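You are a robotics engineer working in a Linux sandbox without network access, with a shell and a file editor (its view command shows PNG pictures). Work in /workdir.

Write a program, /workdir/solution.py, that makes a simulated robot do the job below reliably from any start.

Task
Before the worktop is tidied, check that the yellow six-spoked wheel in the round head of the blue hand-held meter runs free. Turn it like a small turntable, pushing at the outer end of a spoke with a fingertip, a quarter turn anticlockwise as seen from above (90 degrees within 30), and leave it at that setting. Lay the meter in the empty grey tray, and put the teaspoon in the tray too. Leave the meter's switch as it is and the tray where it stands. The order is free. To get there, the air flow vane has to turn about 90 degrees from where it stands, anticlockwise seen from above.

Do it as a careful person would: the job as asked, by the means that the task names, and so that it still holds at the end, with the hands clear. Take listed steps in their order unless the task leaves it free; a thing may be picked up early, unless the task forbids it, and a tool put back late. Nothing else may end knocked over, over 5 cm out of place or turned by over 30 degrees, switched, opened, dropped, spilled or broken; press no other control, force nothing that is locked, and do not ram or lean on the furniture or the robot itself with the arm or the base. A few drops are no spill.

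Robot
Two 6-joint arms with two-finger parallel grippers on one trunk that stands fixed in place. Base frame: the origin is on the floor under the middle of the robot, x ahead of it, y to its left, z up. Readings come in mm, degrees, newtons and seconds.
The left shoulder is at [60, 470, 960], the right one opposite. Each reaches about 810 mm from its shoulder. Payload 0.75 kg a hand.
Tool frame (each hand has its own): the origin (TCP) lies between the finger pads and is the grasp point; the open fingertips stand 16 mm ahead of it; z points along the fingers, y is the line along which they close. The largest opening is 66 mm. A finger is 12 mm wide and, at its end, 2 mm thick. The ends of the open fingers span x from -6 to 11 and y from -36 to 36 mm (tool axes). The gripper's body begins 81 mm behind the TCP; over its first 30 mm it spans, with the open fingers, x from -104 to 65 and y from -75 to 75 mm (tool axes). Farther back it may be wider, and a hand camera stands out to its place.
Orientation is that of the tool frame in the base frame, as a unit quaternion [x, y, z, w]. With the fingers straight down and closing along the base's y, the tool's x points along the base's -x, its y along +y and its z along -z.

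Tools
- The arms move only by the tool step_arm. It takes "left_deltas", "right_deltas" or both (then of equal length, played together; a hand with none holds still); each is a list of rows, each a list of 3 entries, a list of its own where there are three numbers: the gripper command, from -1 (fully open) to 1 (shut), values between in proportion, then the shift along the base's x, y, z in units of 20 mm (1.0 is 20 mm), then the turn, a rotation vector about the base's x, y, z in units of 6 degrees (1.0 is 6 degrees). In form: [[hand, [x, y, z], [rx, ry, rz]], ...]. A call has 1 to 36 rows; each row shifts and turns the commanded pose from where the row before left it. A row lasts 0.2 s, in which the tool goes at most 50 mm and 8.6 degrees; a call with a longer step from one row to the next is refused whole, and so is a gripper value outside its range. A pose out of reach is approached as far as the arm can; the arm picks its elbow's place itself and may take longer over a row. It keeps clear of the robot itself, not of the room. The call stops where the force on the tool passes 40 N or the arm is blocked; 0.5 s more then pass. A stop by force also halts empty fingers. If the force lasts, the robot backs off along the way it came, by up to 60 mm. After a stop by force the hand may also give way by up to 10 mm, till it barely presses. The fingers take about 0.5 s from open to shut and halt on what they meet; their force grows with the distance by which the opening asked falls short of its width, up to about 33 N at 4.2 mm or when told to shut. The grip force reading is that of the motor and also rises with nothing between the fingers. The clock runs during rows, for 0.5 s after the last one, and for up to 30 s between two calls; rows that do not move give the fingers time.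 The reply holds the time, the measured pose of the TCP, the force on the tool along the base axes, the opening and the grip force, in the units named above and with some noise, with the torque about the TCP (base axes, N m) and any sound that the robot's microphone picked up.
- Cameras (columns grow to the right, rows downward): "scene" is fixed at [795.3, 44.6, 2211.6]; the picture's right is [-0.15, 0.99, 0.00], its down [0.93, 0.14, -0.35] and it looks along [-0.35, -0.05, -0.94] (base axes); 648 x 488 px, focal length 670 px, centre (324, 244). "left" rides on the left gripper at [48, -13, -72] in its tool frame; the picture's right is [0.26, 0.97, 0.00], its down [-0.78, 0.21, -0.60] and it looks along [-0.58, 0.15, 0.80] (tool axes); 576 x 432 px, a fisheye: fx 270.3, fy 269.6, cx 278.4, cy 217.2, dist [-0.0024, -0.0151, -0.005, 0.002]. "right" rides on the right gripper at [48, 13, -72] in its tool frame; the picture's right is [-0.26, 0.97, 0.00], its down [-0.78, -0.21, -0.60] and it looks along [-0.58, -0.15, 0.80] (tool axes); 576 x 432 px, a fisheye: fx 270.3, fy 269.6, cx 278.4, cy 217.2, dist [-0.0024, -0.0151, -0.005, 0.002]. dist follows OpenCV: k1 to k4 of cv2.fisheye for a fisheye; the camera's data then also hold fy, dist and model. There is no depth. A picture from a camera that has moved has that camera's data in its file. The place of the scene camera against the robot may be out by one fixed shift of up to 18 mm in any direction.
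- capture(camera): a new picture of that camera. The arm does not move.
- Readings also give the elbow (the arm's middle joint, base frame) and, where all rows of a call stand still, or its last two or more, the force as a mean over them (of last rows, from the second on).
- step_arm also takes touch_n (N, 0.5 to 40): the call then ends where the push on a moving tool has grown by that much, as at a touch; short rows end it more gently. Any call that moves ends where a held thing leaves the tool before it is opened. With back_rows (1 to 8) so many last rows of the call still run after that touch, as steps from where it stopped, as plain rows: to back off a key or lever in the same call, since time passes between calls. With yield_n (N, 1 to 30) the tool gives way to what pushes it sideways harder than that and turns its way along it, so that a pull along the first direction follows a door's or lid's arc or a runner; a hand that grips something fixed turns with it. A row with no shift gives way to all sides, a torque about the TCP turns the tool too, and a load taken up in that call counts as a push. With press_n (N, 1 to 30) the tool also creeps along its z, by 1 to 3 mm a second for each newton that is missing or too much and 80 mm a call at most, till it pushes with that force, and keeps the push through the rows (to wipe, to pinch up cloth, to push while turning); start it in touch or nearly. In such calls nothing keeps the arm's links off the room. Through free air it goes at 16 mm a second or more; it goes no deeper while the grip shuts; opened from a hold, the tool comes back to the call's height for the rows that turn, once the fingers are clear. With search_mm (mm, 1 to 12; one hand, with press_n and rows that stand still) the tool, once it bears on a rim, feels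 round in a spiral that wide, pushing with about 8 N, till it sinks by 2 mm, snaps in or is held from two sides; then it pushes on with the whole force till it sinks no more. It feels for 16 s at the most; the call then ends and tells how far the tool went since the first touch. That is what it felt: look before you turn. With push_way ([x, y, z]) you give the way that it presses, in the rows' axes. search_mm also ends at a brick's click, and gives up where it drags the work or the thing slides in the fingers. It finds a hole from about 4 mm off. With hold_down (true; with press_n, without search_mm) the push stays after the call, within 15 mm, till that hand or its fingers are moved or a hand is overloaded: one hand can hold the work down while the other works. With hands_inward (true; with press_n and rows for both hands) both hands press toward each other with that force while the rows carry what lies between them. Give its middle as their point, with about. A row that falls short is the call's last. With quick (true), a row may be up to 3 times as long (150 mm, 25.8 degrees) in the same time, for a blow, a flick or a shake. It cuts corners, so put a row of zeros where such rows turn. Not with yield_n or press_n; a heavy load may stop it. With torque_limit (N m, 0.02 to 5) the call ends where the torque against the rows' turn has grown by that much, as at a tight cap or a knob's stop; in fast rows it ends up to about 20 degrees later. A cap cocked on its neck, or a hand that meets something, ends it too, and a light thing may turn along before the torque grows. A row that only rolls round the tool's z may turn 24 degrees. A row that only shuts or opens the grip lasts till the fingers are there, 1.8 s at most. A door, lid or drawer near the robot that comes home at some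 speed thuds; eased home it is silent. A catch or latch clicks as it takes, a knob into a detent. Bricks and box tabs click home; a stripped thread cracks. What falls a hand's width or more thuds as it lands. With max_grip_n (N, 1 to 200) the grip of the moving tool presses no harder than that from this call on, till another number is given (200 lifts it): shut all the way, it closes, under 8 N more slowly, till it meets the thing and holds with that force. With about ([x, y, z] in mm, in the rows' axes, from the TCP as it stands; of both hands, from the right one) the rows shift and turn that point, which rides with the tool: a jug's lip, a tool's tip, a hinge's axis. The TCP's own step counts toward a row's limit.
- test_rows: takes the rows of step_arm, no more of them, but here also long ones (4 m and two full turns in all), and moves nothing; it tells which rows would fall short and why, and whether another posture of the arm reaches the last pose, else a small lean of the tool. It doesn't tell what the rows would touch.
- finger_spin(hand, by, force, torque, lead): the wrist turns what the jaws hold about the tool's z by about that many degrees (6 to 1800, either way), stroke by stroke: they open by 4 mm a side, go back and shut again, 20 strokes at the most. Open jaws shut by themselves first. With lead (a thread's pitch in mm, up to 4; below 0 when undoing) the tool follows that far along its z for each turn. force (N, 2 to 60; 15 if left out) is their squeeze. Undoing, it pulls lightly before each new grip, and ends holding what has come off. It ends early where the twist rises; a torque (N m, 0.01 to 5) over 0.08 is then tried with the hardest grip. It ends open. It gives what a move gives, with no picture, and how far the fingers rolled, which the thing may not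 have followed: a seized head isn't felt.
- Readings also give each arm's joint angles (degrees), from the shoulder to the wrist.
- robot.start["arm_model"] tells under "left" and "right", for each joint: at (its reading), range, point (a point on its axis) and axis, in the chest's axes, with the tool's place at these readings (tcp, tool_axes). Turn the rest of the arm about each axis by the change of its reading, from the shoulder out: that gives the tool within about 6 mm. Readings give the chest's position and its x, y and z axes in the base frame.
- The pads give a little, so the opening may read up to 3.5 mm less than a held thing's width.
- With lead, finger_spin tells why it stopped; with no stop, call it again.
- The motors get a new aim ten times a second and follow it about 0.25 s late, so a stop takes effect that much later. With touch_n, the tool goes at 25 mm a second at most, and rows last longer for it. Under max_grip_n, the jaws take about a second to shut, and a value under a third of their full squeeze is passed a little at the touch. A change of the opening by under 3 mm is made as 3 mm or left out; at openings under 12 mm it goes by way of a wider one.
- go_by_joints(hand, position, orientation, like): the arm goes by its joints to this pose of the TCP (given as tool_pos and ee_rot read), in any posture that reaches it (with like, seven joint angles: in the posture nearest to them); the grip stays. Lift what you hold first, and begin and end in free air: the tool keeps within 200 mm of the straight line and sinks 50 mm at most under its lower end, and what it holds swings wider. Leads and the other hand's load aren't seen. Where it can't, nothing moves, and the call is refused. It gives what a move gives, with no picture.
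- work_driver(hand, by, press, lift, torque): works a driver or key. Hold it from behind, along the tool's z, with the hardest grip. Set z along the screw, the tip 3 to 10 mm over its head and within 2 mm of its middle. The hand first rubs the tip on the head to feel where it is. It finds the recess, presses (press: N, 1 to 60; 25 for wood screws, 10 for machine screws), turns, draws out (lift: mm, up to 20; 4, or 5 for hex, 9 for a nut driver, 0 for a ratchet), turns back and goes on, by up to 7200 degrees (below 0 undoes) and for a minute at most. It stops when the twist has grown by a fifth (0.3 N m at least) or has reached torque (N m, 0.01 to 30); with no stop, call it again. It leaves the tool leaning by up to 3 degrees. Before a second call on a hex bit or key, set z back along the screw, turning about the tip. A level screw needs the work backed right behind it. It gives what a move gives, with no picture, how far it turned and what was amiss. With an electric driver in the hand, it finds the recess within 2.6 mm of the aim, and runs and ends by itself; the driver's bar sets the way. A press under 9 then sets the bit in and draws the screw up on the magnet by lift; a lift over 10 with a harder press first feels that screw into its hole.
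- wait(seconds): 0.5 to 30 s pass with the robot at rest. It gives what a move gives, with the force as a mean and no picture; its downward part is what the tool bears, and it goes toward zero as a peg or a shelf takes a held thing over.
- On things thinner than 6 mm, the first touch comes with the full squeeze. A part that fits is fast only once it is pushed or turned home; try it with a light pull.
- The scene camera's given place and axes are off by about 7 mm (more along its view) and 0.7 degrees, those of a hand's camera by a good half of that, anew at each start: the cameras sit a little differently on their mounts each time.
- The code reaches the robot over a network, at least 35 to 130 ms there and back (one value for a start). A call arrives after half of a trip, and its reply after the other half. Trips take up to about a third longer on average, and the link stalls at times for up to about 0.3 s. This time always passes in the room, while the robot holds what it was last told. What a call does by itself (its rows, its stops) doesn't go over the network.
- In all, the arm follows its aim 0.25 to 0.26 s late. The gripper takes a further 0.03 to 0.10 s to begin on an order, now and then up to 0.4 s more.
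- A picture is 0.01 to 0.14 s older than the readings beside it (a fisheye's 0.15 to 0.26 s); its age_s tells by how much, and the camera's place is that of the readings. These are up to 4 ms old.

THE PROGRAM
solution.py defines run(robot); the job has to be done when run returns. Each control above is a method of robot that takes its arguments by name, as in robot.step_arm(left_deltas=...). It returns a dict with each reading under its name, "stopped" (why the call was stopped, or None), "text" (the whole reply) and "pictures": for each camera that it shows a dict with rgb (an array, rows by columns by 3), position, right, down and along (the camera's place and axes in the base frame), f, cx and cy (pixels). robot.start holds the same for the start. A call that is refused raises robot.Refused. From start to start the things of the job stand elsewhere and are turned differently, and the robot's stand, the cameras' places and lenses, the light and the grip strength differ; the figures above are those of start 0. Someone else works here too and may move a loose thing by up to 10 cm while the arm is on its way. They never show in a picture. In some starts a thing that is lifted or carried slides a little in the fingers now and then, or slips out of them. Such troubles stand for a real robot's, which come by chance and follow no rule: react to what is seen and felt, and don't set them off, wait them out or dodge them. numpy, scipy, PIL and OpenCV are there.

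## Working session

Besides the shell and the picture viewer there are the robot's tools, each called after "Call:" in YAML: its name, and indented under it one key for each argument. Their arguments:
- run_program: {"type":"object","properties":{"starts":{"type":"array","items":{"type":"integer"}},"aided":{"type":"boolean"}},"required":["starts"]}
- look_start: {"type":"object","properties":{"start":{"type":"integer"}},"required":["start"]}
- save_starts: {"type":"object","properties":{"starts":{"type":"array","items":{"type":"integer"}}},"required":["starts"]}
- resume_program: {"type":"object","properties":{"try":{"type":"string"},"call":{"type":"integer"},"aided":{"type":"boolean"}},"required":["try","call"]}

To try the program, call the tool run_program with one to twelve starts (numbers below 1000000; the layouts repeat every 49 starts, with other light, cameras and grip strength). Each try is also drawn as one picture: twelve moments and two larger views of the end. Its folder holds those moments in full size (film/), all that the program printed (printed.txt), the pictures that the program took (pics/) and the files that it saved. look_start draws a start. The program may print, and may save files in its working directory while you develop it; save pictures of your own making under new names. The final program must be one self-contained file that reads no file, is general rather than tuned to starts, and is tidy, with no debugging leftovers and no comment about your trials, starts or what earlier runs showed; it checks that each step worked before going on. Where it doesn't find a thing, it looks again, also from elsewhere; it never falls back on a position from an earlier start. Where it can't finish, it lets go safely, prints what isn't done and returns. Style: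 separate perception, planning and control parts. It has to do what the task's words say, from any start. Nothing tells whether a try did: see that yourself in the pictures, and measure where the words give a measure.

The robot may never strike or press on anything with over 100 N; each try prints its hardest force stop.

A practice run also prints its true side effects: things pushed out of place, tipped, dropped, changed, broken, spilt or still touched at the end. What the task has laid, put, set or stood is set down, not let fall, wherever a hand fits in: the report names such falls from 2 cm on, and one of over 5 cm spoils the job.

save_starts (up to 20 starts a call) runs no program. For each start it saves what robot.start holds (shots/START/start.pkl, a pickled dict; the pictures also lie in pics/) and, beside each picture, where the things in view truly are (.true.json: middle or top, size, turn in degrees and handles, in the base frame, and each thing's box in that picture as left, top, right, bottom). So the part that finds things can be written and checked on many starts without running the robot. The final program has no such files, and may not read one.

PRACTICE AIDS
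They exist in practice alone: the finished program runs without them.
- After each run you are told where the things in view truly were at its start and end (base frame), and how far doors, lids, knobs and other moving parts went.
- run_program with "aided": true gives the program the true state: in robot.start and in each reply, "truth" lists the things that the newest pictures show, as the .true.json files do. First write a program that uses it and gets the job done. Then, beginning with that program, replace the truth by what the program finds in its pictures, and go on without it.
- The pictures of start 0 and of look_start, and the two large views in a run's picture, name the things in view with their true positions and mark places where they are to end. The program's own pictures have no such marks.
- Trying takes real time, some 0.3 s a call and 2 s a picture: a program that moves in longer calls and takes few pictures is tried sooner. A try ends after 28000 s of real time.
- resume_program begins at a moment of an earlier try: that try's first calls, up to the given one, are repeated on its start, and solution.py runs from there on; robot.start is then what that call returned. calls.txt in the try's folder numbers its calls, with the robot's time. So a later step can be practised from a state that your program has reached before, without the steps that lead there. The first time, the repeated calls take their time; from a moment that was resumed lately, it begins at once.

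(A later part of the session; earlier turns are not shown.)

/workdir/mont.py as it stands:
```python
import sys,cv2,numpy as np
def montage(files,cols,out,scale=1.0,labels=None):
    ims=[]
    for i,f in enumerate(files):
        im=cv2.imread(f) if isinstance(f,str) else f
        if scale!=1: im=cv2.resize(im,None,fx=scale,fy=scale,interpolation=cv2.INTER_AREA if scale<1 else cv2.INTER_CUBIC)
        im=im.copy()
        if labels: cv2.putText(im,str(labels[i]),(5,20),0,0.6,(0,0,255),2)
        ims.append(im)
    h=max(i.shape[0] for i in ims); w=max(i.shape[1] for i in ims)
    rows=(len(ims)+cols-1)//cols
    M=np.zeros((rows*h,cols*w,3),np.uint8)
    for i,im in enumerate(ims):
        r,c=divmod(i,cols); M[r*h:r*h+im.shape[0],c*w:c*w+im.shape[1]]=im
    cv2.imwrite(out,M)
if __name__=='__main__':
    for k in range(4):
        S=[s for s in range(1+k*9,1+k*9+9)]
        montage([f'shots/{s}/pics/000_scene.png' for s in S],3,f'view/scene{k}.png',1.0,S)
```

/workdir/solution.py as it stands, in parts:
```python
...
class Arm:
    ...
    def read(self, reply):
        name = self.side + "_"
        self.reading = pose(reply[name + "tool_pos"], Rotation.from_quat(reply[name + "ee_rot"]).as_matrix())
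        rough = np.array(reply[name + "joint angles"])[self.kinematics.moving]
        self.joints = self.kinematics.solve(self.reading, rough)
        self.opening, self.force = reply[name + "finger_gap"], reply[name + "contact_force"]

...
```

Call:
run_program:
  starts: [43,42,45,39,40]
  aided: true

```text
start 43: the program ran to its end; ended at 241 s after 146 calls; force stops 0; side effects: none; picture: runs/040_start43/film.png
truly, at the start (base frame, mm): air flow vane middle [461.0, 133.0, 925.0], turned to -0.0 degrees (shut 0.0, open 360.0); air flow meter middle [410.0, 166.0, 929.0], turned -123.0 degrees; door kit tray top [436.0, -41.0, 918.0], turned 8.0 degrees; teaspoon middle [504.0, -250.0, 922.0], turned 11.0 degrees; air flow meter switch middle [359.0, 198.0, 956.0], turned to -0.0 degrees (shut 0.0, open 50.0); door kit tray middle [436.0, -41.0, 935.0], turned 8.0 degrees; first panel cam middle [635.0, -170.0, 933.0], turned to 0.0 degrees (shut 0.0, open 180.0); second panel cam middle [635.0, -290.0, 933.0], turned to 0.0 degrees (shut 0.0, open 180.0); drawer side panel middle [670.0, -230.0, 924.0], turned -90.0 degrees; second wood screw middle [650.0, 160.0, 973.0], slid to -0.0 (shut 0.0, open 20.0); third wood screw middle [650.0, 60.0, 953.0], slid to 20.5 (shut 0.0, open 20.0); fixing rail middle [650.0, 160.0, 938.0], turned -90.0 degrees; first standing dowel middle [710.0, -110.0, 946.0], slid to 0.0 (shut 0.0, open 11.0); first wood screw middle [650.0, 260.0, 973.0], slid to -0.0 (shut 0.0, open 20.0)
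truly, at the end (base frame, mm): air flow vane middle [496.0, -15.0, 929.0], turned to 94.0 degrees (shut 0.0, open 360.0); air flow meter middle [437.0, -31.0, 933.0], turned -75.0 degrees; door kit tray top [436.0, -41.0, 918.0], turned 8.0 degrees; teaspoon middle [464.0, -71.0, 926.0], turned 20.0 degrees; moisture meter switch middle [647.0, -525.0, 956.0], turned to -0.0 degrees (shut 0.0, open 50.0); battery pack middle [658.0, 521.0, 951.0], turned -85.0 degrees
truly, parts that move: air flow vane turns from 0 (shut) to 360 (open) degrees: -0 at the start, -0 to 94 on the way, 94 at the end; air flow meter switch turns from 0 (shut) to 50 (open) degrees: -0 at the start, -0 to -0 on the way, -0 at the end; first panel cam turns from 0 (shut) to 180 (open) degrees: 0 at the start, 0 to 0 on the way, 0 at the end; second panel cam turns from 0 (shut) to 180 (open) degrees: 0 at the start, 0 to 0 on the way, 0 at the end; second wood screw slides from 0 (shut) to 20 (open) mm: -0 at the start, -0 to -0 on the way, -0 at the end; third wood screw slides from 0 (shut) to 20 (open) mm: 20.5 at the start, 20.5 to 20.5 on the way, 20.5 at the end; first standing dowel slides from 0 (shut) to 11 (open) mm: 0 at the start, 0 to 0 on the way, 0 at the end; first wood screw slides from 0 (shut) to 20 (open) mm: -0 at the start, -0 to -0 on the way, -0 at the end
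t 241 calls 146 wheel 94.2

start 42: the program ran to its end; ended at 271 s after 167 calls; force stops 0; side effects: none; picture: runs/040_start42/film.png
truly, at the start (base frame, mm): air flow vane middle [397.0, 93.0, 925.0], turned to -0.0 degrees (shut 0.0, open 360.0); air flow meter middle [441.0, 135.0, 929.0], turned 134.0 degrees; door kit tray top [406.0, -73.0, 918.0], turned 92.0 degrees; teaspoon middle [417.0, -235.0, 922.0], turned -171.0 degrees; door kit tray middle [406.0, -73.0, 935.0], turned 92.0 degrees; air flow meter switch middle [484.0, 177.0, 956.0], turned to -0.0 degrees (shut 0.0, open 50.0); third wood screw middle [600.0, -90.0, 953.0], slid to 20.5 (shut 0.0, open 20.0); oak knob middle [555.0, 210.0, 929.0], turned -90.0 degrees; first panel cam middle [585.0, -320.0, 933.0], turned to 0.0 degrees (shut 0.0, open 180.0); second wood screw middle [600.0, 10.0, 973.0], slid to -0.0 (shut 0.0, open 20.0); first wood screw middle [600.0, 110.0, 973.0], slid to -0.0 (shut 0.0, open 20.0); fixing rail middle [600.0, 10.0, 938.0], turned -90.0 degrees; first standing dowel middle [660.0, -260.0, 946.0], slid to 0.0 (shut 0.0, open 11.0); drawer side panel middle [620.0, -380.0, 924.0], turned -90.0 degrees; second panel cam middle [585.0, -440.0, 933.0], turned to 0.0 degrees (shut 0.0, open 180.0); driver battery release key middle [611.0, 314.0, 951.0], turned to -0.0 degrees (shut 0.0, open 14.0)
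truly, at the end (base frame, mm): air flow vane middle [402.0, -9.0, 929.0], turned to 77.5 degrees (shut 0.0, open 360.0); air flow meter middle [404.0, -71.0, 933.0], turned 2.0 degrees; door kit tray top [408.0, -70.0, 918.0], turned 92.0 degrees; teaspoon middle [455.0, -71.0, 926.0], turned -87.0 degrees; cabinet leg middle [580.0, 530.0, 955.0], turned -90.0 degrees; moisture meter switch middle [597.0, -675.0, 956.0], turned to -0.0 degrees (shut 0.0, open 50.0); moisture meter middle [638.0, -681.0, 929.0], turned -98.0 degrees; battery pack middle [608.0, 371.0, 951.0], turned -85.0 degrees
truly, parts that move: air flow vane turns from 0 (shut) to 360 (open) degrees: -0 at the start, -0 to 85.8 on the way, 77.5 at the end; air flow meter switch turns from 0 (shut) to 50 (open) degrees: -0 at the start, -0 to -0 on the way, -0 at the end; third wood screw slides from 0 (shut) to 20 (open) mm: 20.5 at the start, 20.5 to 20.5 on the way, 20.5 at the end; first panel cam turns from 0 (shut) to 180 (open) degrees: 0 at the start, 0 to 0 on the way, 0 at the end; second wood screw slides from 0 (shut) to 20 (open) mm: -0 at the start, -0 to -0 on the way, -0 at the end; first wood screw slides from 0 (shut) to 20 (open) mm: -0 at the start, -0 to -0 on the way, -0 at the end; first standing dowel slides from 0 (shut) to 11 (open) mm: 0 at the start, 0 to 0 on the way, 0 at the end; second panel cam turns from 0 (shut) to 180 (open) degrees: 0 at the start, 0 to 0 on the way, 0 at the end
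Trouble: the teaspoon was lost from sight.
t 270 calls 167 wheel 77.7

start 45: the program ran to its end; ended at 251 s after 146 calls; force stops 0; side effects: none; picture: runs/040_start45/film.png
truly, at the start (base frame, mm): air flow vane middle [408.0, 318.0, 925.0], turned to -0.0 degrees (shut 0.0, open 360.0); air flow meter middle [347.0, 311.0, 929.0], turned -84.0 degrees; door kit tray top [382.0, -36.0, 918.0], turned 95.0 degrees; teaspoon middle [345.0, -266.0, 922.0], turned -120.0 degrees; air flow meter switch middle [287.0, 304.0, 956.0], turned to -0.0 degrees (shut 0.0, open 50.0); door kit tray middle [382.0, -36.0, 935.0], turned 95.0 degrees; oak knob middle [555.0, 310.0, 929.0], turned -90.0 degrees; first wood screw middle [600.0, 210.0, 973.0], slid to -0.0 (shut 0.0, open 20.0); second wood screw middle [600.0, 110.0, 973.0], slid to -0.0 (shut 0.0, open 20.0); driver battery release key middle [611.0, 413.0, 951.0], turned to -0.0 degrees (shut 0.0, open 14.0); fixing rail middle [600.0, 110.0, 938.0], turned -90.0 degrees; first panel cam middle [585.0, -220.0, 933.0], turned to 0.0 degrees (shut 0.0, open 180.0); battery pack middle [608.0, 471.0, 951.0], turned -85.0 degrees; first standing dowel middle [660.0, -160.0, 946.0], slid to 0.0 (shut 0.0, open 11.0); cross screwdriver middle [700.0, 90.0, 929.0], turned -87.0 degrees; drawer side panel middle [620.0, -280.0, 924.0], turned -90.0 degrees
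truly, at the end (base frame, mm): air flow vane middle [364.0, -97.0, 929.0], turned to 88.2 degrees (shut 0.0, open 360.0); air flow meter middle [359.0, -36.0, 933.0], turned -175.0 degrees; door kit tray top [382.0, -36.0, 918.0], turned 95.0 degrees; teaspoon middle [418.0, -33.0, 926.0], turned 94.0 degrees; moisture meter switch middle [597.0, -576.0, 956.0], turned to -0.0 degrees (shut 0.0, open 50.0); moisture meter middle [637.0, -581.0, 929.0], turned -98.0 degrees; second panel cam middle [585.0, -340.0, 933.0], turned to 0.0 degrees (shut 0.0, open 180.0)
truly, parts that move: air flow vane turns from 0 (shut) to 360 (open) degrees: -0 at the start, -4.6 to 88.2 on the way, 88.2 at the end; air flow meter switch turns from 0 (shut) to 50 (open) degrees: -0 at the start, -0 to -0 on the way, -0 at the end; first wood screw slides from 0 (shut) to 20 (open) mm: -0 at the start, -0 to -0 on the way, -0 at the end; second wood screw slides from 0 (shut) to 20 (open) mm: -0 at the start, -0 to -0 on the way, -0 at the end; driver battery release key turns from 0 (shut) to 14 (open) degrees: -0 at the start, -0 to -0 on the way, -0 at the end; first panel cam turns from 0 (shut) to 180 (open) degrees: 0 at the start, 0 to 0 on the way, 0 at the end; first standing dowel slides from 0 (shut) to 11 (open) mm: 0 at the start, 0 to 0 on the way, 0 at the end; second panel cam turns from 0 (shut) to 180 (open) degrees: 0 at the start, 0 to 0 on the way, 0 at the end
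t 251 calls 146 wheel 88.0

start 39: the program ran to its end; ended at 347 s after 204 calls; force stops 0; side effects: none; picture: runs/040_start39/film.png
truly, at the start (base frame, mm): air flow vane middle [499.0, 78.0, 925.0], turned to -0.0 degrees (shut 0.0, open 360.0); air flow meter middle [526.0, 133.0, 929.0], turned 154.0 degrees; door kit tray top [447.0, -116.0, 918.0], turned -94.0 degrees; teaspoon middle [435.0, -337.0, 922.0], turned 105.0 degrees; door kit tray middle [447.0, -116.0, 935.0], turned -94.0 degrees; cabinet leg middle [630.0, 580.0, 955.0], turned -90.0 degrees; screw carton middle [650.0, 700.0, 942.0], turned -82.0 degrees; battery pack middle [658.0, 421.0, 951.0], turned -85.0 degrees; first panel cam middle [635.0, -270.0, 933.0], turned to 0.0 degrees (shut 0.0, open 180.0)
truly, at the end (base frame, mm): air flow vane middle [466.0, -168.0, 929.0], turned to 76.5 degrees (shut 0.0, open 360.0); air flow meter middle [472.0, -107.0, 933.0], turned 175.0 degrees; door kit tray top [446.0, -115.0, 918.0], turned -94.0 degrees; teaspoon middle [409.0, -113.0, 926.0], turned 85.0 degrees; cabinet leg middle [630.0, 580.0, 955.0], turned -90.0 degrees; moisture meter switch middle [647.0, -626.0, 956.0], turned to -0.0 degrees (shut 0.0, open 50.0)
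truly, parts that move: air flow vane turns from 0 (shut) to 360 (open) degrees: -0 at the start, -0 to 76.5 on the way, 76.5 at the end; first panel cam turns from 0 (shut) to 180 (open) degrees: 0 at the start, 0 to 0 on the way, 0 at the end; air flow meter switch turns from 0 (shut) to 50 (open) degrees: -0 at the start, -0 to -0 on the way, -0 at the end; driver battery release key turns from 0 (shut) to 14 (open) degrees: -0 at the start, -0 to -0 on the way, -0 at the end; first wood screw slides from 0 (shut) to 20 (open) mm: -0 at the start, -0 to -0 on the way, -0 at the end; second wood screw slides from 0 (shut) to 20 (open) mm: -0 at the start, -0 to -0 on the way, -0 at the end; driver chuck turns from 0 (shut) to 360 (open) degrees: -0 at the start, -0 to -0 on the way, -0 at the end; first standing dowel slides from 0 (shut) to 11 (open) mm: 0 at the start, 0 to 0 on the way, 0 at the end
Trouble: the wheel's spokes cannot be made out.
t 346 calls 204 wheel 76.9

start 40: the program ran to its end; ended at 285 s after 178 calls; force stops 0; side effects: none; picture: runs/040_start40/film.png
truly, at the start (base frame, mm): air flow vane middle [457.0, 330.0, 925.0], turned to -0.0 degrees (shut 0.0, open 360.0); air flow meter middle [456.0, 269.0, 929.0], turned -1.0 degrees; door kit tray top [484.0, 26.0, 918.0], turned -85.0 degrees; teaspoon middle [513.0, -218.0, 922.0], turned -38.0 degrees; air flow meter switch middle [455.0, 208.0, 956.0], turned to -0.0 degrees (shut 0.0, open 50.0); door kit tray middle [484.0, 26.0, 935.0], turned -85.0 degrees; first wood screw middle [650.0, 210.0, 973.0], slid to -0.0 (shut 0.0, open 20.0); oak knob middle [605.0, 310.0, 929.0], turned -90.0 degrees; second wood screw middle [650.0, 110.0, 973.0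], slid to -0.0 (shut 0.0, open 20.0); third wood screw middle [650.0, 10.0, 953.0], slid to 20.5 (shut 0.0, open 20.0); fixing rail middle [650.0, 110.0, 938.0], turned -90.0 degrees; first panel cam middle [635.0, -220.0, 933.0], turned to 0.0 degrees (shut 0.0, open 180.0)
truly, at the end (base frame, mm): air flow vane middle [509.0, -32.0, 929.0], turned to 96.2 degrees (shut 0.0, open 360.0); air flow meter middle [503.0, 29.0, 933.0], turned -174.0 degrees; door kit tray top [484.0, 26.0, 918.0], turned -85.0 degrees; teaspoon middle [447.0, 13.0, 926.0], turned 94.0 degrees; moisture meter switch middle [647.0, -576.0, 956.0], turned to -0.0 degrees (shut 0.0, open 50.0)
truly, parts that move: air flow vane turns from 0 (shut) to 360 (open) degrees: -0 at the start, -0 to 96.2 on the way, 96.2 at the end; air flow meter switch turns from 0 (shut) to 50 (open) degrees: -0 at the start, -0 to -0 on the way, -0 at the end; first wood screw slides from 0 (shut) to 20 (open) mm: -0 at the start, -0 to -0 on the way, -0 at the end; second wood screw slides from 0 (shut) to 20 (open) mm: -0 at the start, -0 to -0 on the way, -0 at the end; third wood screw slides from 0 (shut) to 20 (open) mm: 20.5 at the start, 20.5 to 20.5 on the way, 20.5 at the end; first panel cam turns from 0 (shut) to 180 (open) degrees: 0 at the start, 0 to 0 on the way, 0 at the end; moisture meter switch turns from 0 (shut) to 50 (open) degrees: -0 at the start, -0 to -0 on the way, -0 at the end; driver battery release key turns from 0 (shut) to 14 (open) degrees: -0 at the start, -0 to -0 on the way, -0 at the end
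Trouble: the teaspoon was lost from sight.
t 285 calls 178 wheel 96.1
```

```bash
cd /workdir && cp old/solution_clean1.py solution.py; for s in 43 42; do echo == $s; grep -v "search \(tray\|teaspoon\|meter\)\|miss" runs/040_start$s/trace.txt | sed 's/np.float64//g; s/  */ /g' | awk '/stow meter/{f=1} f' | grep "plan_\|tray\|hold\|touch\|MOVED\|TROUBLE\|measure meter 30" | cut -c1-160; done
```

```text
== 43
105.7 #55 measure meter 30 0.9 [40 75 47 29] 0.99 [415.7 166.6 914.7] y-34 t0.5 spoke 4.0 TRUE [409. 166. 929.] -32 t0 w94.0
105.7 #55 plan_carry left 0.16 (66.0, 7, 28, 60) hold [-23.7 -0.1 25. ] y180 p20 place [438.8 -21.8 918. ] y16 t0.0 rel [-0. 18. 3.] y8 t0.0
105.7 #55 check_tray left
113.1 #57 measure tray 30 0.51 [13 41 8 20] 0.85 [441.2 -44.6 912.9] y7 t0.5 TRUE [436. -41. 935.] 8 t0
118.5 #60 measure tray 6 [19 16 0 15] 0.83 [444. -43.2 916.6] y7 t0.9 TRUE [436. -41. 935.] 8 t0
122.1 #62 measure meter 30 0.91 [40 53 37 27] 0.97 [411. 165.3 914.1] y-35 t0.9 spoke 3.9 TRUE [409. 166. 929.] -32 t0 w94.0
136.1 #73 check_hold gap 54.6 hold [-23.4 -0.2 23.4] y-180 p20.1 thing [412.7 165.8 915.1] y-35 t0.0 slack 195
138.4 #75 check_hold gap 54.6 hold [-23.3 -0.2 23.4] y-180 p20.1 thing [413.2 165.5 968. ] y-36 t0.2 slack 170
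143.0 #78 check_hold gap 54.6 hold [-23.4 -0.1 23.4] y-180 p20.1 thing [444.1 -35.9 979.8] y16 t21.4 slack 29
143.0 #78 measure tray 6 [ 0 13 0 15] 0.85 [442.6 -44.6 915.9] y7 t1.2 TRUE [436. -41. 935.] 8 t0
143.0 #78 carry_to_tray goal rel [-0. 18. 3.] y8 t0.0
155.9 #88 touch_down [ 1.6 -0.5 8.3] F[-3.7 8.7 -4. ] slack 26
159.8 #90 MOVED air flow meter [ 1. -3. 0.]
161.2 #91 check_tray left
166.2 #94 measure tray 30 0.43 [10 39 11 20] 0.85 [436.8 -43.9 912.9] y7 t1.7 TRUE [436. -41. 935.] 8 t0
166.2 #94 measure meter 30 0.74 [40 58 40 24] 0.98 [441.8 -33.8 920.5] y13 t1.2 spoke 4.4 TRUE [437. -31. 933.] 15 t0 w94.0
175.8 #99 plan_carry right 0.54 (30, 10, 12, 60) hold [-11. -0.2 16. ] y180 p-0 place [463.8 -82.3 918. ] y7 t0.0 rel [ 20. -42. 3.] y-0 t0.0
175.8 #99 check_tray right
178.5 #101 measure tray 30 0.63 [ 9 13 24 37] 0.80 [441.2 -35.9 913.3] y8 t4.3 TRUE [436. -41. 935.] 8 t0
178.5 #101 measure meter 30 0.83 [32 61 38 27] 0.93 [435.5 -17.7 923.2] y15 t4.2 spoke 3.8 TRUE [437. -31. 933.] 15 t0 w94.0
199.0 #117 touch_down [-0.8 -0.3 -2.2] F[-12.3 -5.9 6. ] slack 99
201.0 #118 MOVED teaspoon [ 3. -7. 1.]
201.0 #119 check_hold gap 5.7 hold [-11. -0.2 16. ] y180 p-0.0 thing [ 504.5 -255.7 912.7] y11 t0.4 slack 98
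203.5 #121 check_hold gap 5.7 hold [-11. -0.2 16. ] y180 p-0.0 thing [ 502.8 -249.2 990.5] y11 t0.4 slack 63
207.3 #124 check_hold gap 5.7 hold [-11. -0.2 16. ] y180 p-0.0 thing [464.3 -70.6 978.4] y7 t13.8 slack 34
207.3 #124 carry_to_tray goal rel [ 20. -42. 3.] y-0 t0.0
222.5 #136 touch_down [-0.4 -0.3 -0.9] F[-16.9 -16. -2.3] slack 40
232.8 #141 check_tray right
236.4 #144 measure tray 30 0.56 [22 2 48 14] 0.83 [441.5 -40.2 920. ] y8 t3.4 TRUE [436. -41. 935.] 8 t0
236.4 #144 measure meter 30 0.88 [32 59 39 27] 0.92 [449.1 -25.4 914.9] y15 t5.5 spoke 4.1 TRUE [437. -31. 933.] 15 t0 w94.0
== 42
 90.2 #51 measure meter 30 0.86 [40 77 44 22] 0.98 [438.3 136.1 915.6] y-141 t0.4 spoke 47.3 TRUE [438. 135. 929.] -137 t0 w77.5
 90.2 #51 plan_carry left 0.57 (66.0, 7, 28, 60) hold [-2.4 0.2 25.1] y0 p34 place [390.5 -72.7 918. ] y93 t0.0 rel [ 0. 18. 3.] y-0 t0.0
 90.2 #51 check_tray left
 98.6 #53 measure tray 30 0.5 [31 23 14 23] 0.85 [404.2 -75.6 915.1] y89 t1.5 TRUE [406. -73. 935.] 92 t0
103.3 #56 measure tray 6 [ 0 15 20 19] 0.86 [415.6 -77.7 910.5] y89 t3.9 TRUE [406. -73. 935.] 92 t0
109.8 #59 measure meter 30 0.69 [40 52 27 15] 0.97 [436.2 138.2 920. ] y-140 t3.3 spoke 47.7 TRUE [438. 135. 929.] -137 t0 w77.5
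123.7 #70 check_hold gap 54.4 hold [-3.6 0.3 25. ] y1 p34.1 thing [440.5 138.2 915. ] y-140 t0.2 slack 77
126.1 #72 check_hold gap 54.4 hold [-3.5 0.3 25. ] y1 p34.1 thing [439.8 136.9 969.9] y-140 t0.5 slack 59
133.7 #76 check_hold gap 54.4 hold [-3.6 0.3 25. ] y1 p34.1 thing [395.4 -76.1 976.3] y88 t12.2 slack 32
133.7 #76 measure tray 6 [ 0 15 0 0] 0.75 [414.9 -77.3 915.8] y89 t0.1 TRUE [406. -73. 935.] 92 t0
135.2 #78 check_hold gap 54.4 hold [-3.6 0.3 25. ] y1 p34.2 thing [405.8 -80. 975.7] y89 t15.6 slack 36
135.2 #78 measure tray 6 [ 0 15 0 0] 0.75 [418.2 -77.2 916.8] y89 t0.0 TRUE [406. -73. 935.] 92 t0
137.1 #80 check_hold gap 54.4 hold [-3.6 0.3 25. ] y1 p34.1 thing [412.6 -82.7 982.2] y88 t17.7 slack 37
138.7 #82 check_hold gap 54.4 hold [-3.6 0.4 25. ] y1 p34.1 thing [406.1 -70.8 980.1] y89 t15.0 slack 35
138.7 #82 measure tray 6 [ 0 15 0 0] 0.75 [418.3 -77.3 917.9] y89 t0.0 TRUE [406. -73. 935.] 92 t0
138.7 #82 carry_to_tray goal rel [ 4. 18. 3.] y-0 t0.0
152.9 #93 touch_down [ 0.9 -0.5 6.8] F[-9.6 12.7 -6.7] slack 33
158.4 #96 check_tray left
162.6 #99 measure tray 30 0.44 [35 21 13 24] 0.85 [404.9 -78.4 910. ] y89 t0.8 TRUE [406. -73. 935.] 93 t0
162.6 #99 measure meter 30 0.72 [40 63 48 13] 1.00 [403.3 -76.3 919.9] y88 t2.3 spoke 47.7 TRUE [403. -73. 933.] 92 t0 w77.5
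171.6 #103 plan_carry right 0.18 (30, 10, 12, 60) hold [-19. 0.2 16. ] y0 p-0 place [449.2 -76.2 918. ] y89 t0.0 rel [ 0. -48. 3.] y0 t0.0
171.6 #103 check_tray right
174.0 #105 measure tray 30 0.53 [13 24 24 19] 0.94 [413.9 -77. 910.8] y90 t2.5 TRUE [406. -73. 935.] 93 t0
174.0 #105 measure meter 30 0.84 [40 69 42 22] 0.98 [406.2 -72.5 921.8] y90 t0.5 spoke 47.6 TRUE [403. -73. 933.] 92 t0 w77.5
181.5 #109 MOVED teaspoon [-86. 17. 0.]
181.5 #110 TROUBLE the teaspoon was lost from sight
190.7 #115 plan_carry right 0.10 (30, 10, 12, 60) hold [-5.8 -0.2 15.3] y180 p-20 place [458.1 -73.6 918. ] y-90 t0.0 rel [ 0. -48. 3.] y180 t0.0
190.7 #115 check_tray right
193.1 #117 measure tray 30 0.52 [12 24 24 19] 0.94 [410.6 -73. 911.8] y90 t0.6 TRUE [406. -73. 935.] 93 t0
193.1 #117 measure meter 30 0.78 [40 65 34 18] 0.99 [406.3 -72.1 921.8] y89 t0.6 spoke 47.4 TRUE [403. -73. 933.] 92 t0 w77.5
213.1 #130 MOVED door kit tray [1. 2. 0.]
215.3 #132 touch_down [-1.3 0.1 2. ] F[-13.1 -11.6 14.4] slack 248
217.3 #133 MOVED teaspoon [-1. 5. 1.]
217.3 #134 check_hold gap 5.6 hold [-5.8 -0.2 15.3] y180 p-20.0 thing [ 331.7 -210.5 917.1] y-173 t1.2 slack 246
219.4 #136 check_hold gap 5.6 hold [-5.8 -0.2 15.3] y180 p-20.0 thing [ 331.9 -213.7 969.9] y-173 t0.7 slack 216
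234.4 #143 check_hold gap 5.6 hold [-5.8 -0.2 15.3] y180 p-20.0 thing [459.1 -73.5 973.5] y-90 t1.1 slack 42
235.9 #145 check_hold gap 5.6 hold [-5.8 -0.2 15.3] y180 p-20.0 thing [453.1 -68. 968.8] y-90 t0.9 slack 40
235.9 #145 carry_to_tray goal rel [ 0. -48. 3.] y180 t0.0
251.1 #157 touch_down [0.3 0.5 1.7] F[-5.8 -3.5 3.7] slack 61
259.3 #162 check_tray right
266.2 #165 measure tray 30 0.53 [ 9 46 24 18] 0.91 [414.1 -68.6 916.5] y89 t2.1 TRUE [408. -70. 935.] 92 t0
266.2 #165 measure meter 30 0.83 [40 68 44 24] 0.99 [415. -69.2 919.3] y89 t3.0 spoke 47.6 TRUE [404. -71. 933.] 92 t0 w77.5
```

```bash
cd /workdir && grep -v "search \(tray\|teaspoon\)\|miss" runs/040_start39/trace.txt | sed 's/np.float64//g; s/  */ /g' | head -14 | cut -c1-160; python lp.py 040_start39:m6,m11 2>&1 | tail -1
```

```text
 0.0 #0 survey
 5.3 #3 search meter 0.84 [517. 144.9 915. ] y-117 t0.0 TRUE [526. 133. 929.] -116 t0 w-0.0
 13.8 #6 measure meter 30 0.31 [40 6 13 3] 1.00 [517.2 133. 912.1] y-117 t3.2 TRUE [526. 133. 929.] -116 t0 w-0.0
 13.8 #6 survey
 17.6 #8 search meter 0.84 [517.2 145.1 915. ] y-117 t0.0 TRUE [526. 133. 929.] -116 t0 w-0.0
 24.7 #11 measure meter 30 0.48 [40 25 18 6] 0.94 [525.1 132.2 915.2] y-117 t0.7 spoke 29.6 TRUE [526. 133. 929.] -116 t0 w-0.0
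 24.7 #11 survey
 28.5 #13 search meter 0.84 [525.1 132.7 915. ] y-117 t0.0 TRUE [526. 133. 929.] -116 t0 w-0.0
 28.5 #13 turn_wheel
 35.8 #16 measure meter 30 0.49 [40 26 22 6] 1.00 [525.2 133.8 915.9] y-116 t0.3 spoke 88.1 TRUE [526. 133. 929.] -116 t0 w-0.0
 35.8 #16 plan_stroke Stroke(side='left', finger=-1, pitch=(25.0), start=(-66.94875066812176), end=(5.457377019865987))
 40.9 #19 measure meter 30 0.52 [35 68 44 24] 0.97 [531.4 132.8 916.6] y-117 t1.4 spoke 29.6 TRUE [526. 133. 929.] -116 t0 w-0.0
 45.2 #22 measure meter 6 [40 64 47 24] 0.97 [529.3 134.5 914.7] y-117 t0.4 spoke 29.5 TRUE [526. 133. 929.] -116 t0 w-0.0
 45.2 #22 wheel -0.1 tip r16.0 a-67 z36.8 F[ 24.4 -17.3 4.8]
```

```bash
cd /workdir && md5sum solution.py old/solution_clean1.py && wc -l solution.py && python -c "import ast;ast.parse(open('solution.py').read());print('parses')" && grep -nE "open\(|np\.load|pickle|imread|imwrite|truth|\.save\(|start [0-9]+|trace" solution.py | head; grep -nE "^import|^from" solution.py; ls
```

```text
c1097c07ce617fe38447e010cc46624a  solution.py
c1097c07ce617fe38447e010cc46624a  old/solution_clean1.py
1683 solution.py
parses
6:import copy
7:import itertools
8:from collections import Counter, defaultdict, namedtuple
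9:from functools import cached_property, partial, reduce
11:import cv2
12:import numpy as np
13:from scipy import ndimage
14:from scipy.spatial.transform import Rotation
an1.py
an10.py
an11.py
an12.py
an13.py
an14.py
an2.py
an3.py
an4.py
an5.py
an6.py
an7.py
an8.py
an9.py
build.py
cam.py
core.py
e1.py
e10.py
e11.py
e12.py
e13.py
e14.py
e15.py
e16.py
e2.py
e3.py
e4.py
e5.py
e6.py
e7.py
e8.py
e9.py
ed.py
ev.sh
explib.py
geo1.py
geo2.py
geo3.py
inject.py
inject2.py
inject3.py
jl.py
jp.py
kin.py
lp.py
m1.pkl
m1.py
mont.py
mv.py
old
p1.py
p2.py
p3.py
p4.py
p5.py
pics
q1.py
q10.py
q11.py
q12.py
q13.py
q14.py
q2.py
q3.py
q9.pkl
q9.py
res.py
runs
sc.py
shots
showlog.py
skipwheel.py
sm.sh
solution.py
src
start0
summ.py
t1.py
t2.py
t3.py
t4.py
tol.py
tr.sh
trace.py
v1.py
v2.py
v3.py
view
w1.py
w2.py
w3.py
w4.py
w5.py
w6.py
wh.sh
x1.py
x2.py
x3.py
x4.py
x5.py
x6.py
```

```bash
cd /workdir && sed -n 1,60p solution.py && echo ... && tail -n 90 solution.py
```

```text
"""Turn the air flow meter's wheel a quarter turn, then lay the meter and the teaspoon in the tray.

Lengths are in mm and angles in degrees. A pose is a 4 x 4 matrix, or a stack of them. The frame of
a thing has its origin under the thing's middle on the surface it lies on, x along its length, z up.
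"""
import copy
import itertools
from collections import Counter, defaultdict, namedtuple
from functools import cached_property, partial, reduce

import cv2
import numpy as np
from scipy import ndimage
from scipy.spatial.transform import Rotation

# ======================================================================================
# Shapes and sizes
# ======================================================================================

WORKTOP_Z = 915.0
WORK_X, WORK_Y = (200.0, 760.0), (-680.0, 680.0)
WHEEL_TURN, WHEEL_TOLERANCE = 90.0, 30.0

# A thing is made of boxes (x from, x to, y from, y to, top). The meter's x points to its round
# head, the spoon's to its bowl.
Shape = namedtuple("Shape", "name boxes")
BODY, HEAD, SWITCH = (-89, 33, -27, 27, 28), (33, 89, -28, 28, 19.6), (-72, -46, -9, 9, 52)
METER = Shape("meter", (BODY, HEAD, SWITCH))
TOPPLED = Shape("toppled meter", ((-89, 89, -28, 28, 56),))
SPOON = Shape("teaspoon", ((-70, 25, -4.5, 4.5, 14), (25, 70, -14.5, 14.5, 12)))
TRAY = Shape("tray", ((-110, 110, 75, 80, 40), (-110, 110, -80, -75, 40),
                      (105, 110, -80, 80, 40), (-110, -105, -80, 80, 40)))
TRAY_OUTSIDE, TRAY_INSIDE, TRAY_TOP, TRAY_FLOOR = np.array([110.0, 80.0]), np.array([105.0, 75.0]), 40.0, 3.0
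LEAST_LIKENESS = {METER: 0.33, TOPPLED: 0.4, SPOON: 0.35, TRAY: 0.3}

DISPLAY_X, DISPLAY_HALF_WIDTH = (-13.6, 12.6), 21.5
HUB = np.array([61.0, 0.0, 10.6])
RING_INNER, RING_OUTER, RING_TOP = 23.7, 27.8, 19.6
SPOKE_LENGTH, SPOKE_HALF_WIDTH, SPOKE_PITCH = 20.1, 3.65, 60.0
BOWL, BOWL_HALF = np.array([47.5, 0.0, 8.0]), np.array([22.5, 14.5, 0.0])

# Hand, in the tool frame. A finger is a wedge that ends in a thin edge along x.
FULL_OPENING, FINGER_LENGTH = 66.0, 60
TIP_Z, TIP_X, TIP_INSET = 16.0, (-0.7, 8.7), 0.6
CAMERA_MOUNT = {
    "left": ([48.2, -12.9, -71.6], [0.256, 0.9667, 0.0], [-0.577, 0.153, 0.8023]),
    "right": ([48.3, 12.9, -71.8], [-0.256, 0.9667, 0.0], [-0.577, -0.153, 0.8023]),
}

# A way of taking a thing or letting it go: the opening, the sideways lean that may be added for reach,
# the most lean in all, and the length of the fingers that has to stay clear of other things.
Handling = namedtuple("Handling", "opening lean most_lean clear", defaults=[28, FINGER_LENGTH])

# How a thing is held: where along it, with the fingertips how high and at which slants to keep off a
# wall; the ways of taking it, for ever less room, and how good each is; the way of letting go; and the
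# openings that mean it is in the hand.
Grip = namedtuple("Grip", "along tip_height slants takes release held")
GRIPS = {
    METER: Grip((-8, -22, 6), 7.0, [], {Handling(FULL_OPENING, 7): 1, Handling(60, 7, clear=0): 0.02},
                Handling(63, 14), (48, 60)),
...
            self.sight_tray(arm, self.check_hold(arm))
            tray, hold = self.world.poses[TRAY], self.held.hold
            goal = best_goal(self.world, arm.kinematics, shape, hold, (tray @ goals[0], goals[1]), tray @ place)
            place = inverse(tray) @ goal
            miss = (arm.tool - goal @ hold)[:2, 3]
            askew = wrap(yaw_of(arm.tool @ inverse(hold)) - yaw_of(goal))
            if np.hypot(*miss) < 4 + 2 * attempt and abs(askew) < 4 + attempt:
                break
        return goal

    def touch_down(self, arm, target):
        """Lower the hand till it touches, which it should do near a pose."""
        for _ in range(2):  # A joint that reverses can stall the hand for a moment.
            if not (arm.lower(raised(target, 14)) or arm.lower(raised(target, -24), 5.5)):
                raise Trouble("the hand found no surface")
            if arm.tool[2, 3] < target[2, 3] + 14:
                return
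        raise Trouble("the hand met something too soon")

    def set_down(self, arm, place):
        shape, hold, _ = self.held
        release = GRIPS[shape].release
        self.touch_down(arm, arm.kinematics.leaned(place @ hold, release.lean))
        if shape is SPOON:
            arm.move(raised(arm.tool, 4), 20)  # Fingertips that open on the tray's floor drag it along.
        arm.set_opening(release.opening, 5)
        self.held = None
        self.world.poses[shape] = self.laid_at[shape] = place
        arm.move(arm.kinematics.tipped(raised(arm.tool, CARRY_HEIGHT)), 50)
        arm.rise(FREE_HEIGHT)
        arm.set_opening(FULL_OPENING)

    def let_go(self):
        """After trouble: lay down what a hand still holds, note where it has lost a thing, and take
        the hands up."""
        for arm in self.arms.values():
            if self.held is not None and arm.grip == 1 and arm.opening > GRIPS[self.held.shape].held[0]:
                try:
                    self.carry_to(arm, self.held.origin)
                    self.set_down(arm, self.held.origin)
                except Trouble:
                    arm.lower(raised(arm.tool, WORKTOP_Z - arm.tool[2, 3]))
                    arm.set_opening(arm.opening + 10)
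            elif self.held is not None and arm.grip == 1:
                thing = arm.tool @ inverse(self.held.hold)
                self.world.poses[self.held.shape] = flattened(thing)
                self.fallen.add(self.held.shape)
            arm.rise(FREE_HEIGHT)
        self.held = None

    # ---- The whole job ----

    def steps_left(self):
        """What is still to do, as {what is not done: the step that does it}."""
        steps = {}
        if self.wheel.first is None:
            steps["the wheel is not looked at"] = self.read_wheel
        elif abs(self.wheel.lacking) > WHEEL_TOLERANCE - (4 if self.world.in_tray(METER) else 8):
            steps["the wheel is not at a quarter turn"] = self.turn_wheel
        for shape in (self.meter, SPOON):
            if shape not in self.stowed - self.fallen:
                steps["the %s is not in the tray" % shape.name] = partial(self.stow, shape)
        return steps


def run(robot):
    job, failures = Job(robot), Counter()
    troubles = Trouble, robot.Refused, LookupError, ValueError
    for _ in range(MOST_ROUNDS):
        task = "the things are not found"
        try:
            job.let_go()
            job.survey()
            steps = job.steps_left()
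            task = next((name for name in steps if failures[name] < MOST_FAILURES), None)
            if task is None:
                break
            steps[task]()
        except troubles as trouble:
            print("Trouble: %s." % trouble)
            failures[task] += 1
            if failures["the things are not found"] >= MOST_FAILURES:
                break
    try:
        job.let_go()
        job.park()
    except troubles as trouble:
        print("The hands are not clear: %s." % trouble)
    for name in job.steps_left():
        print("Not done: %s." % name)
```

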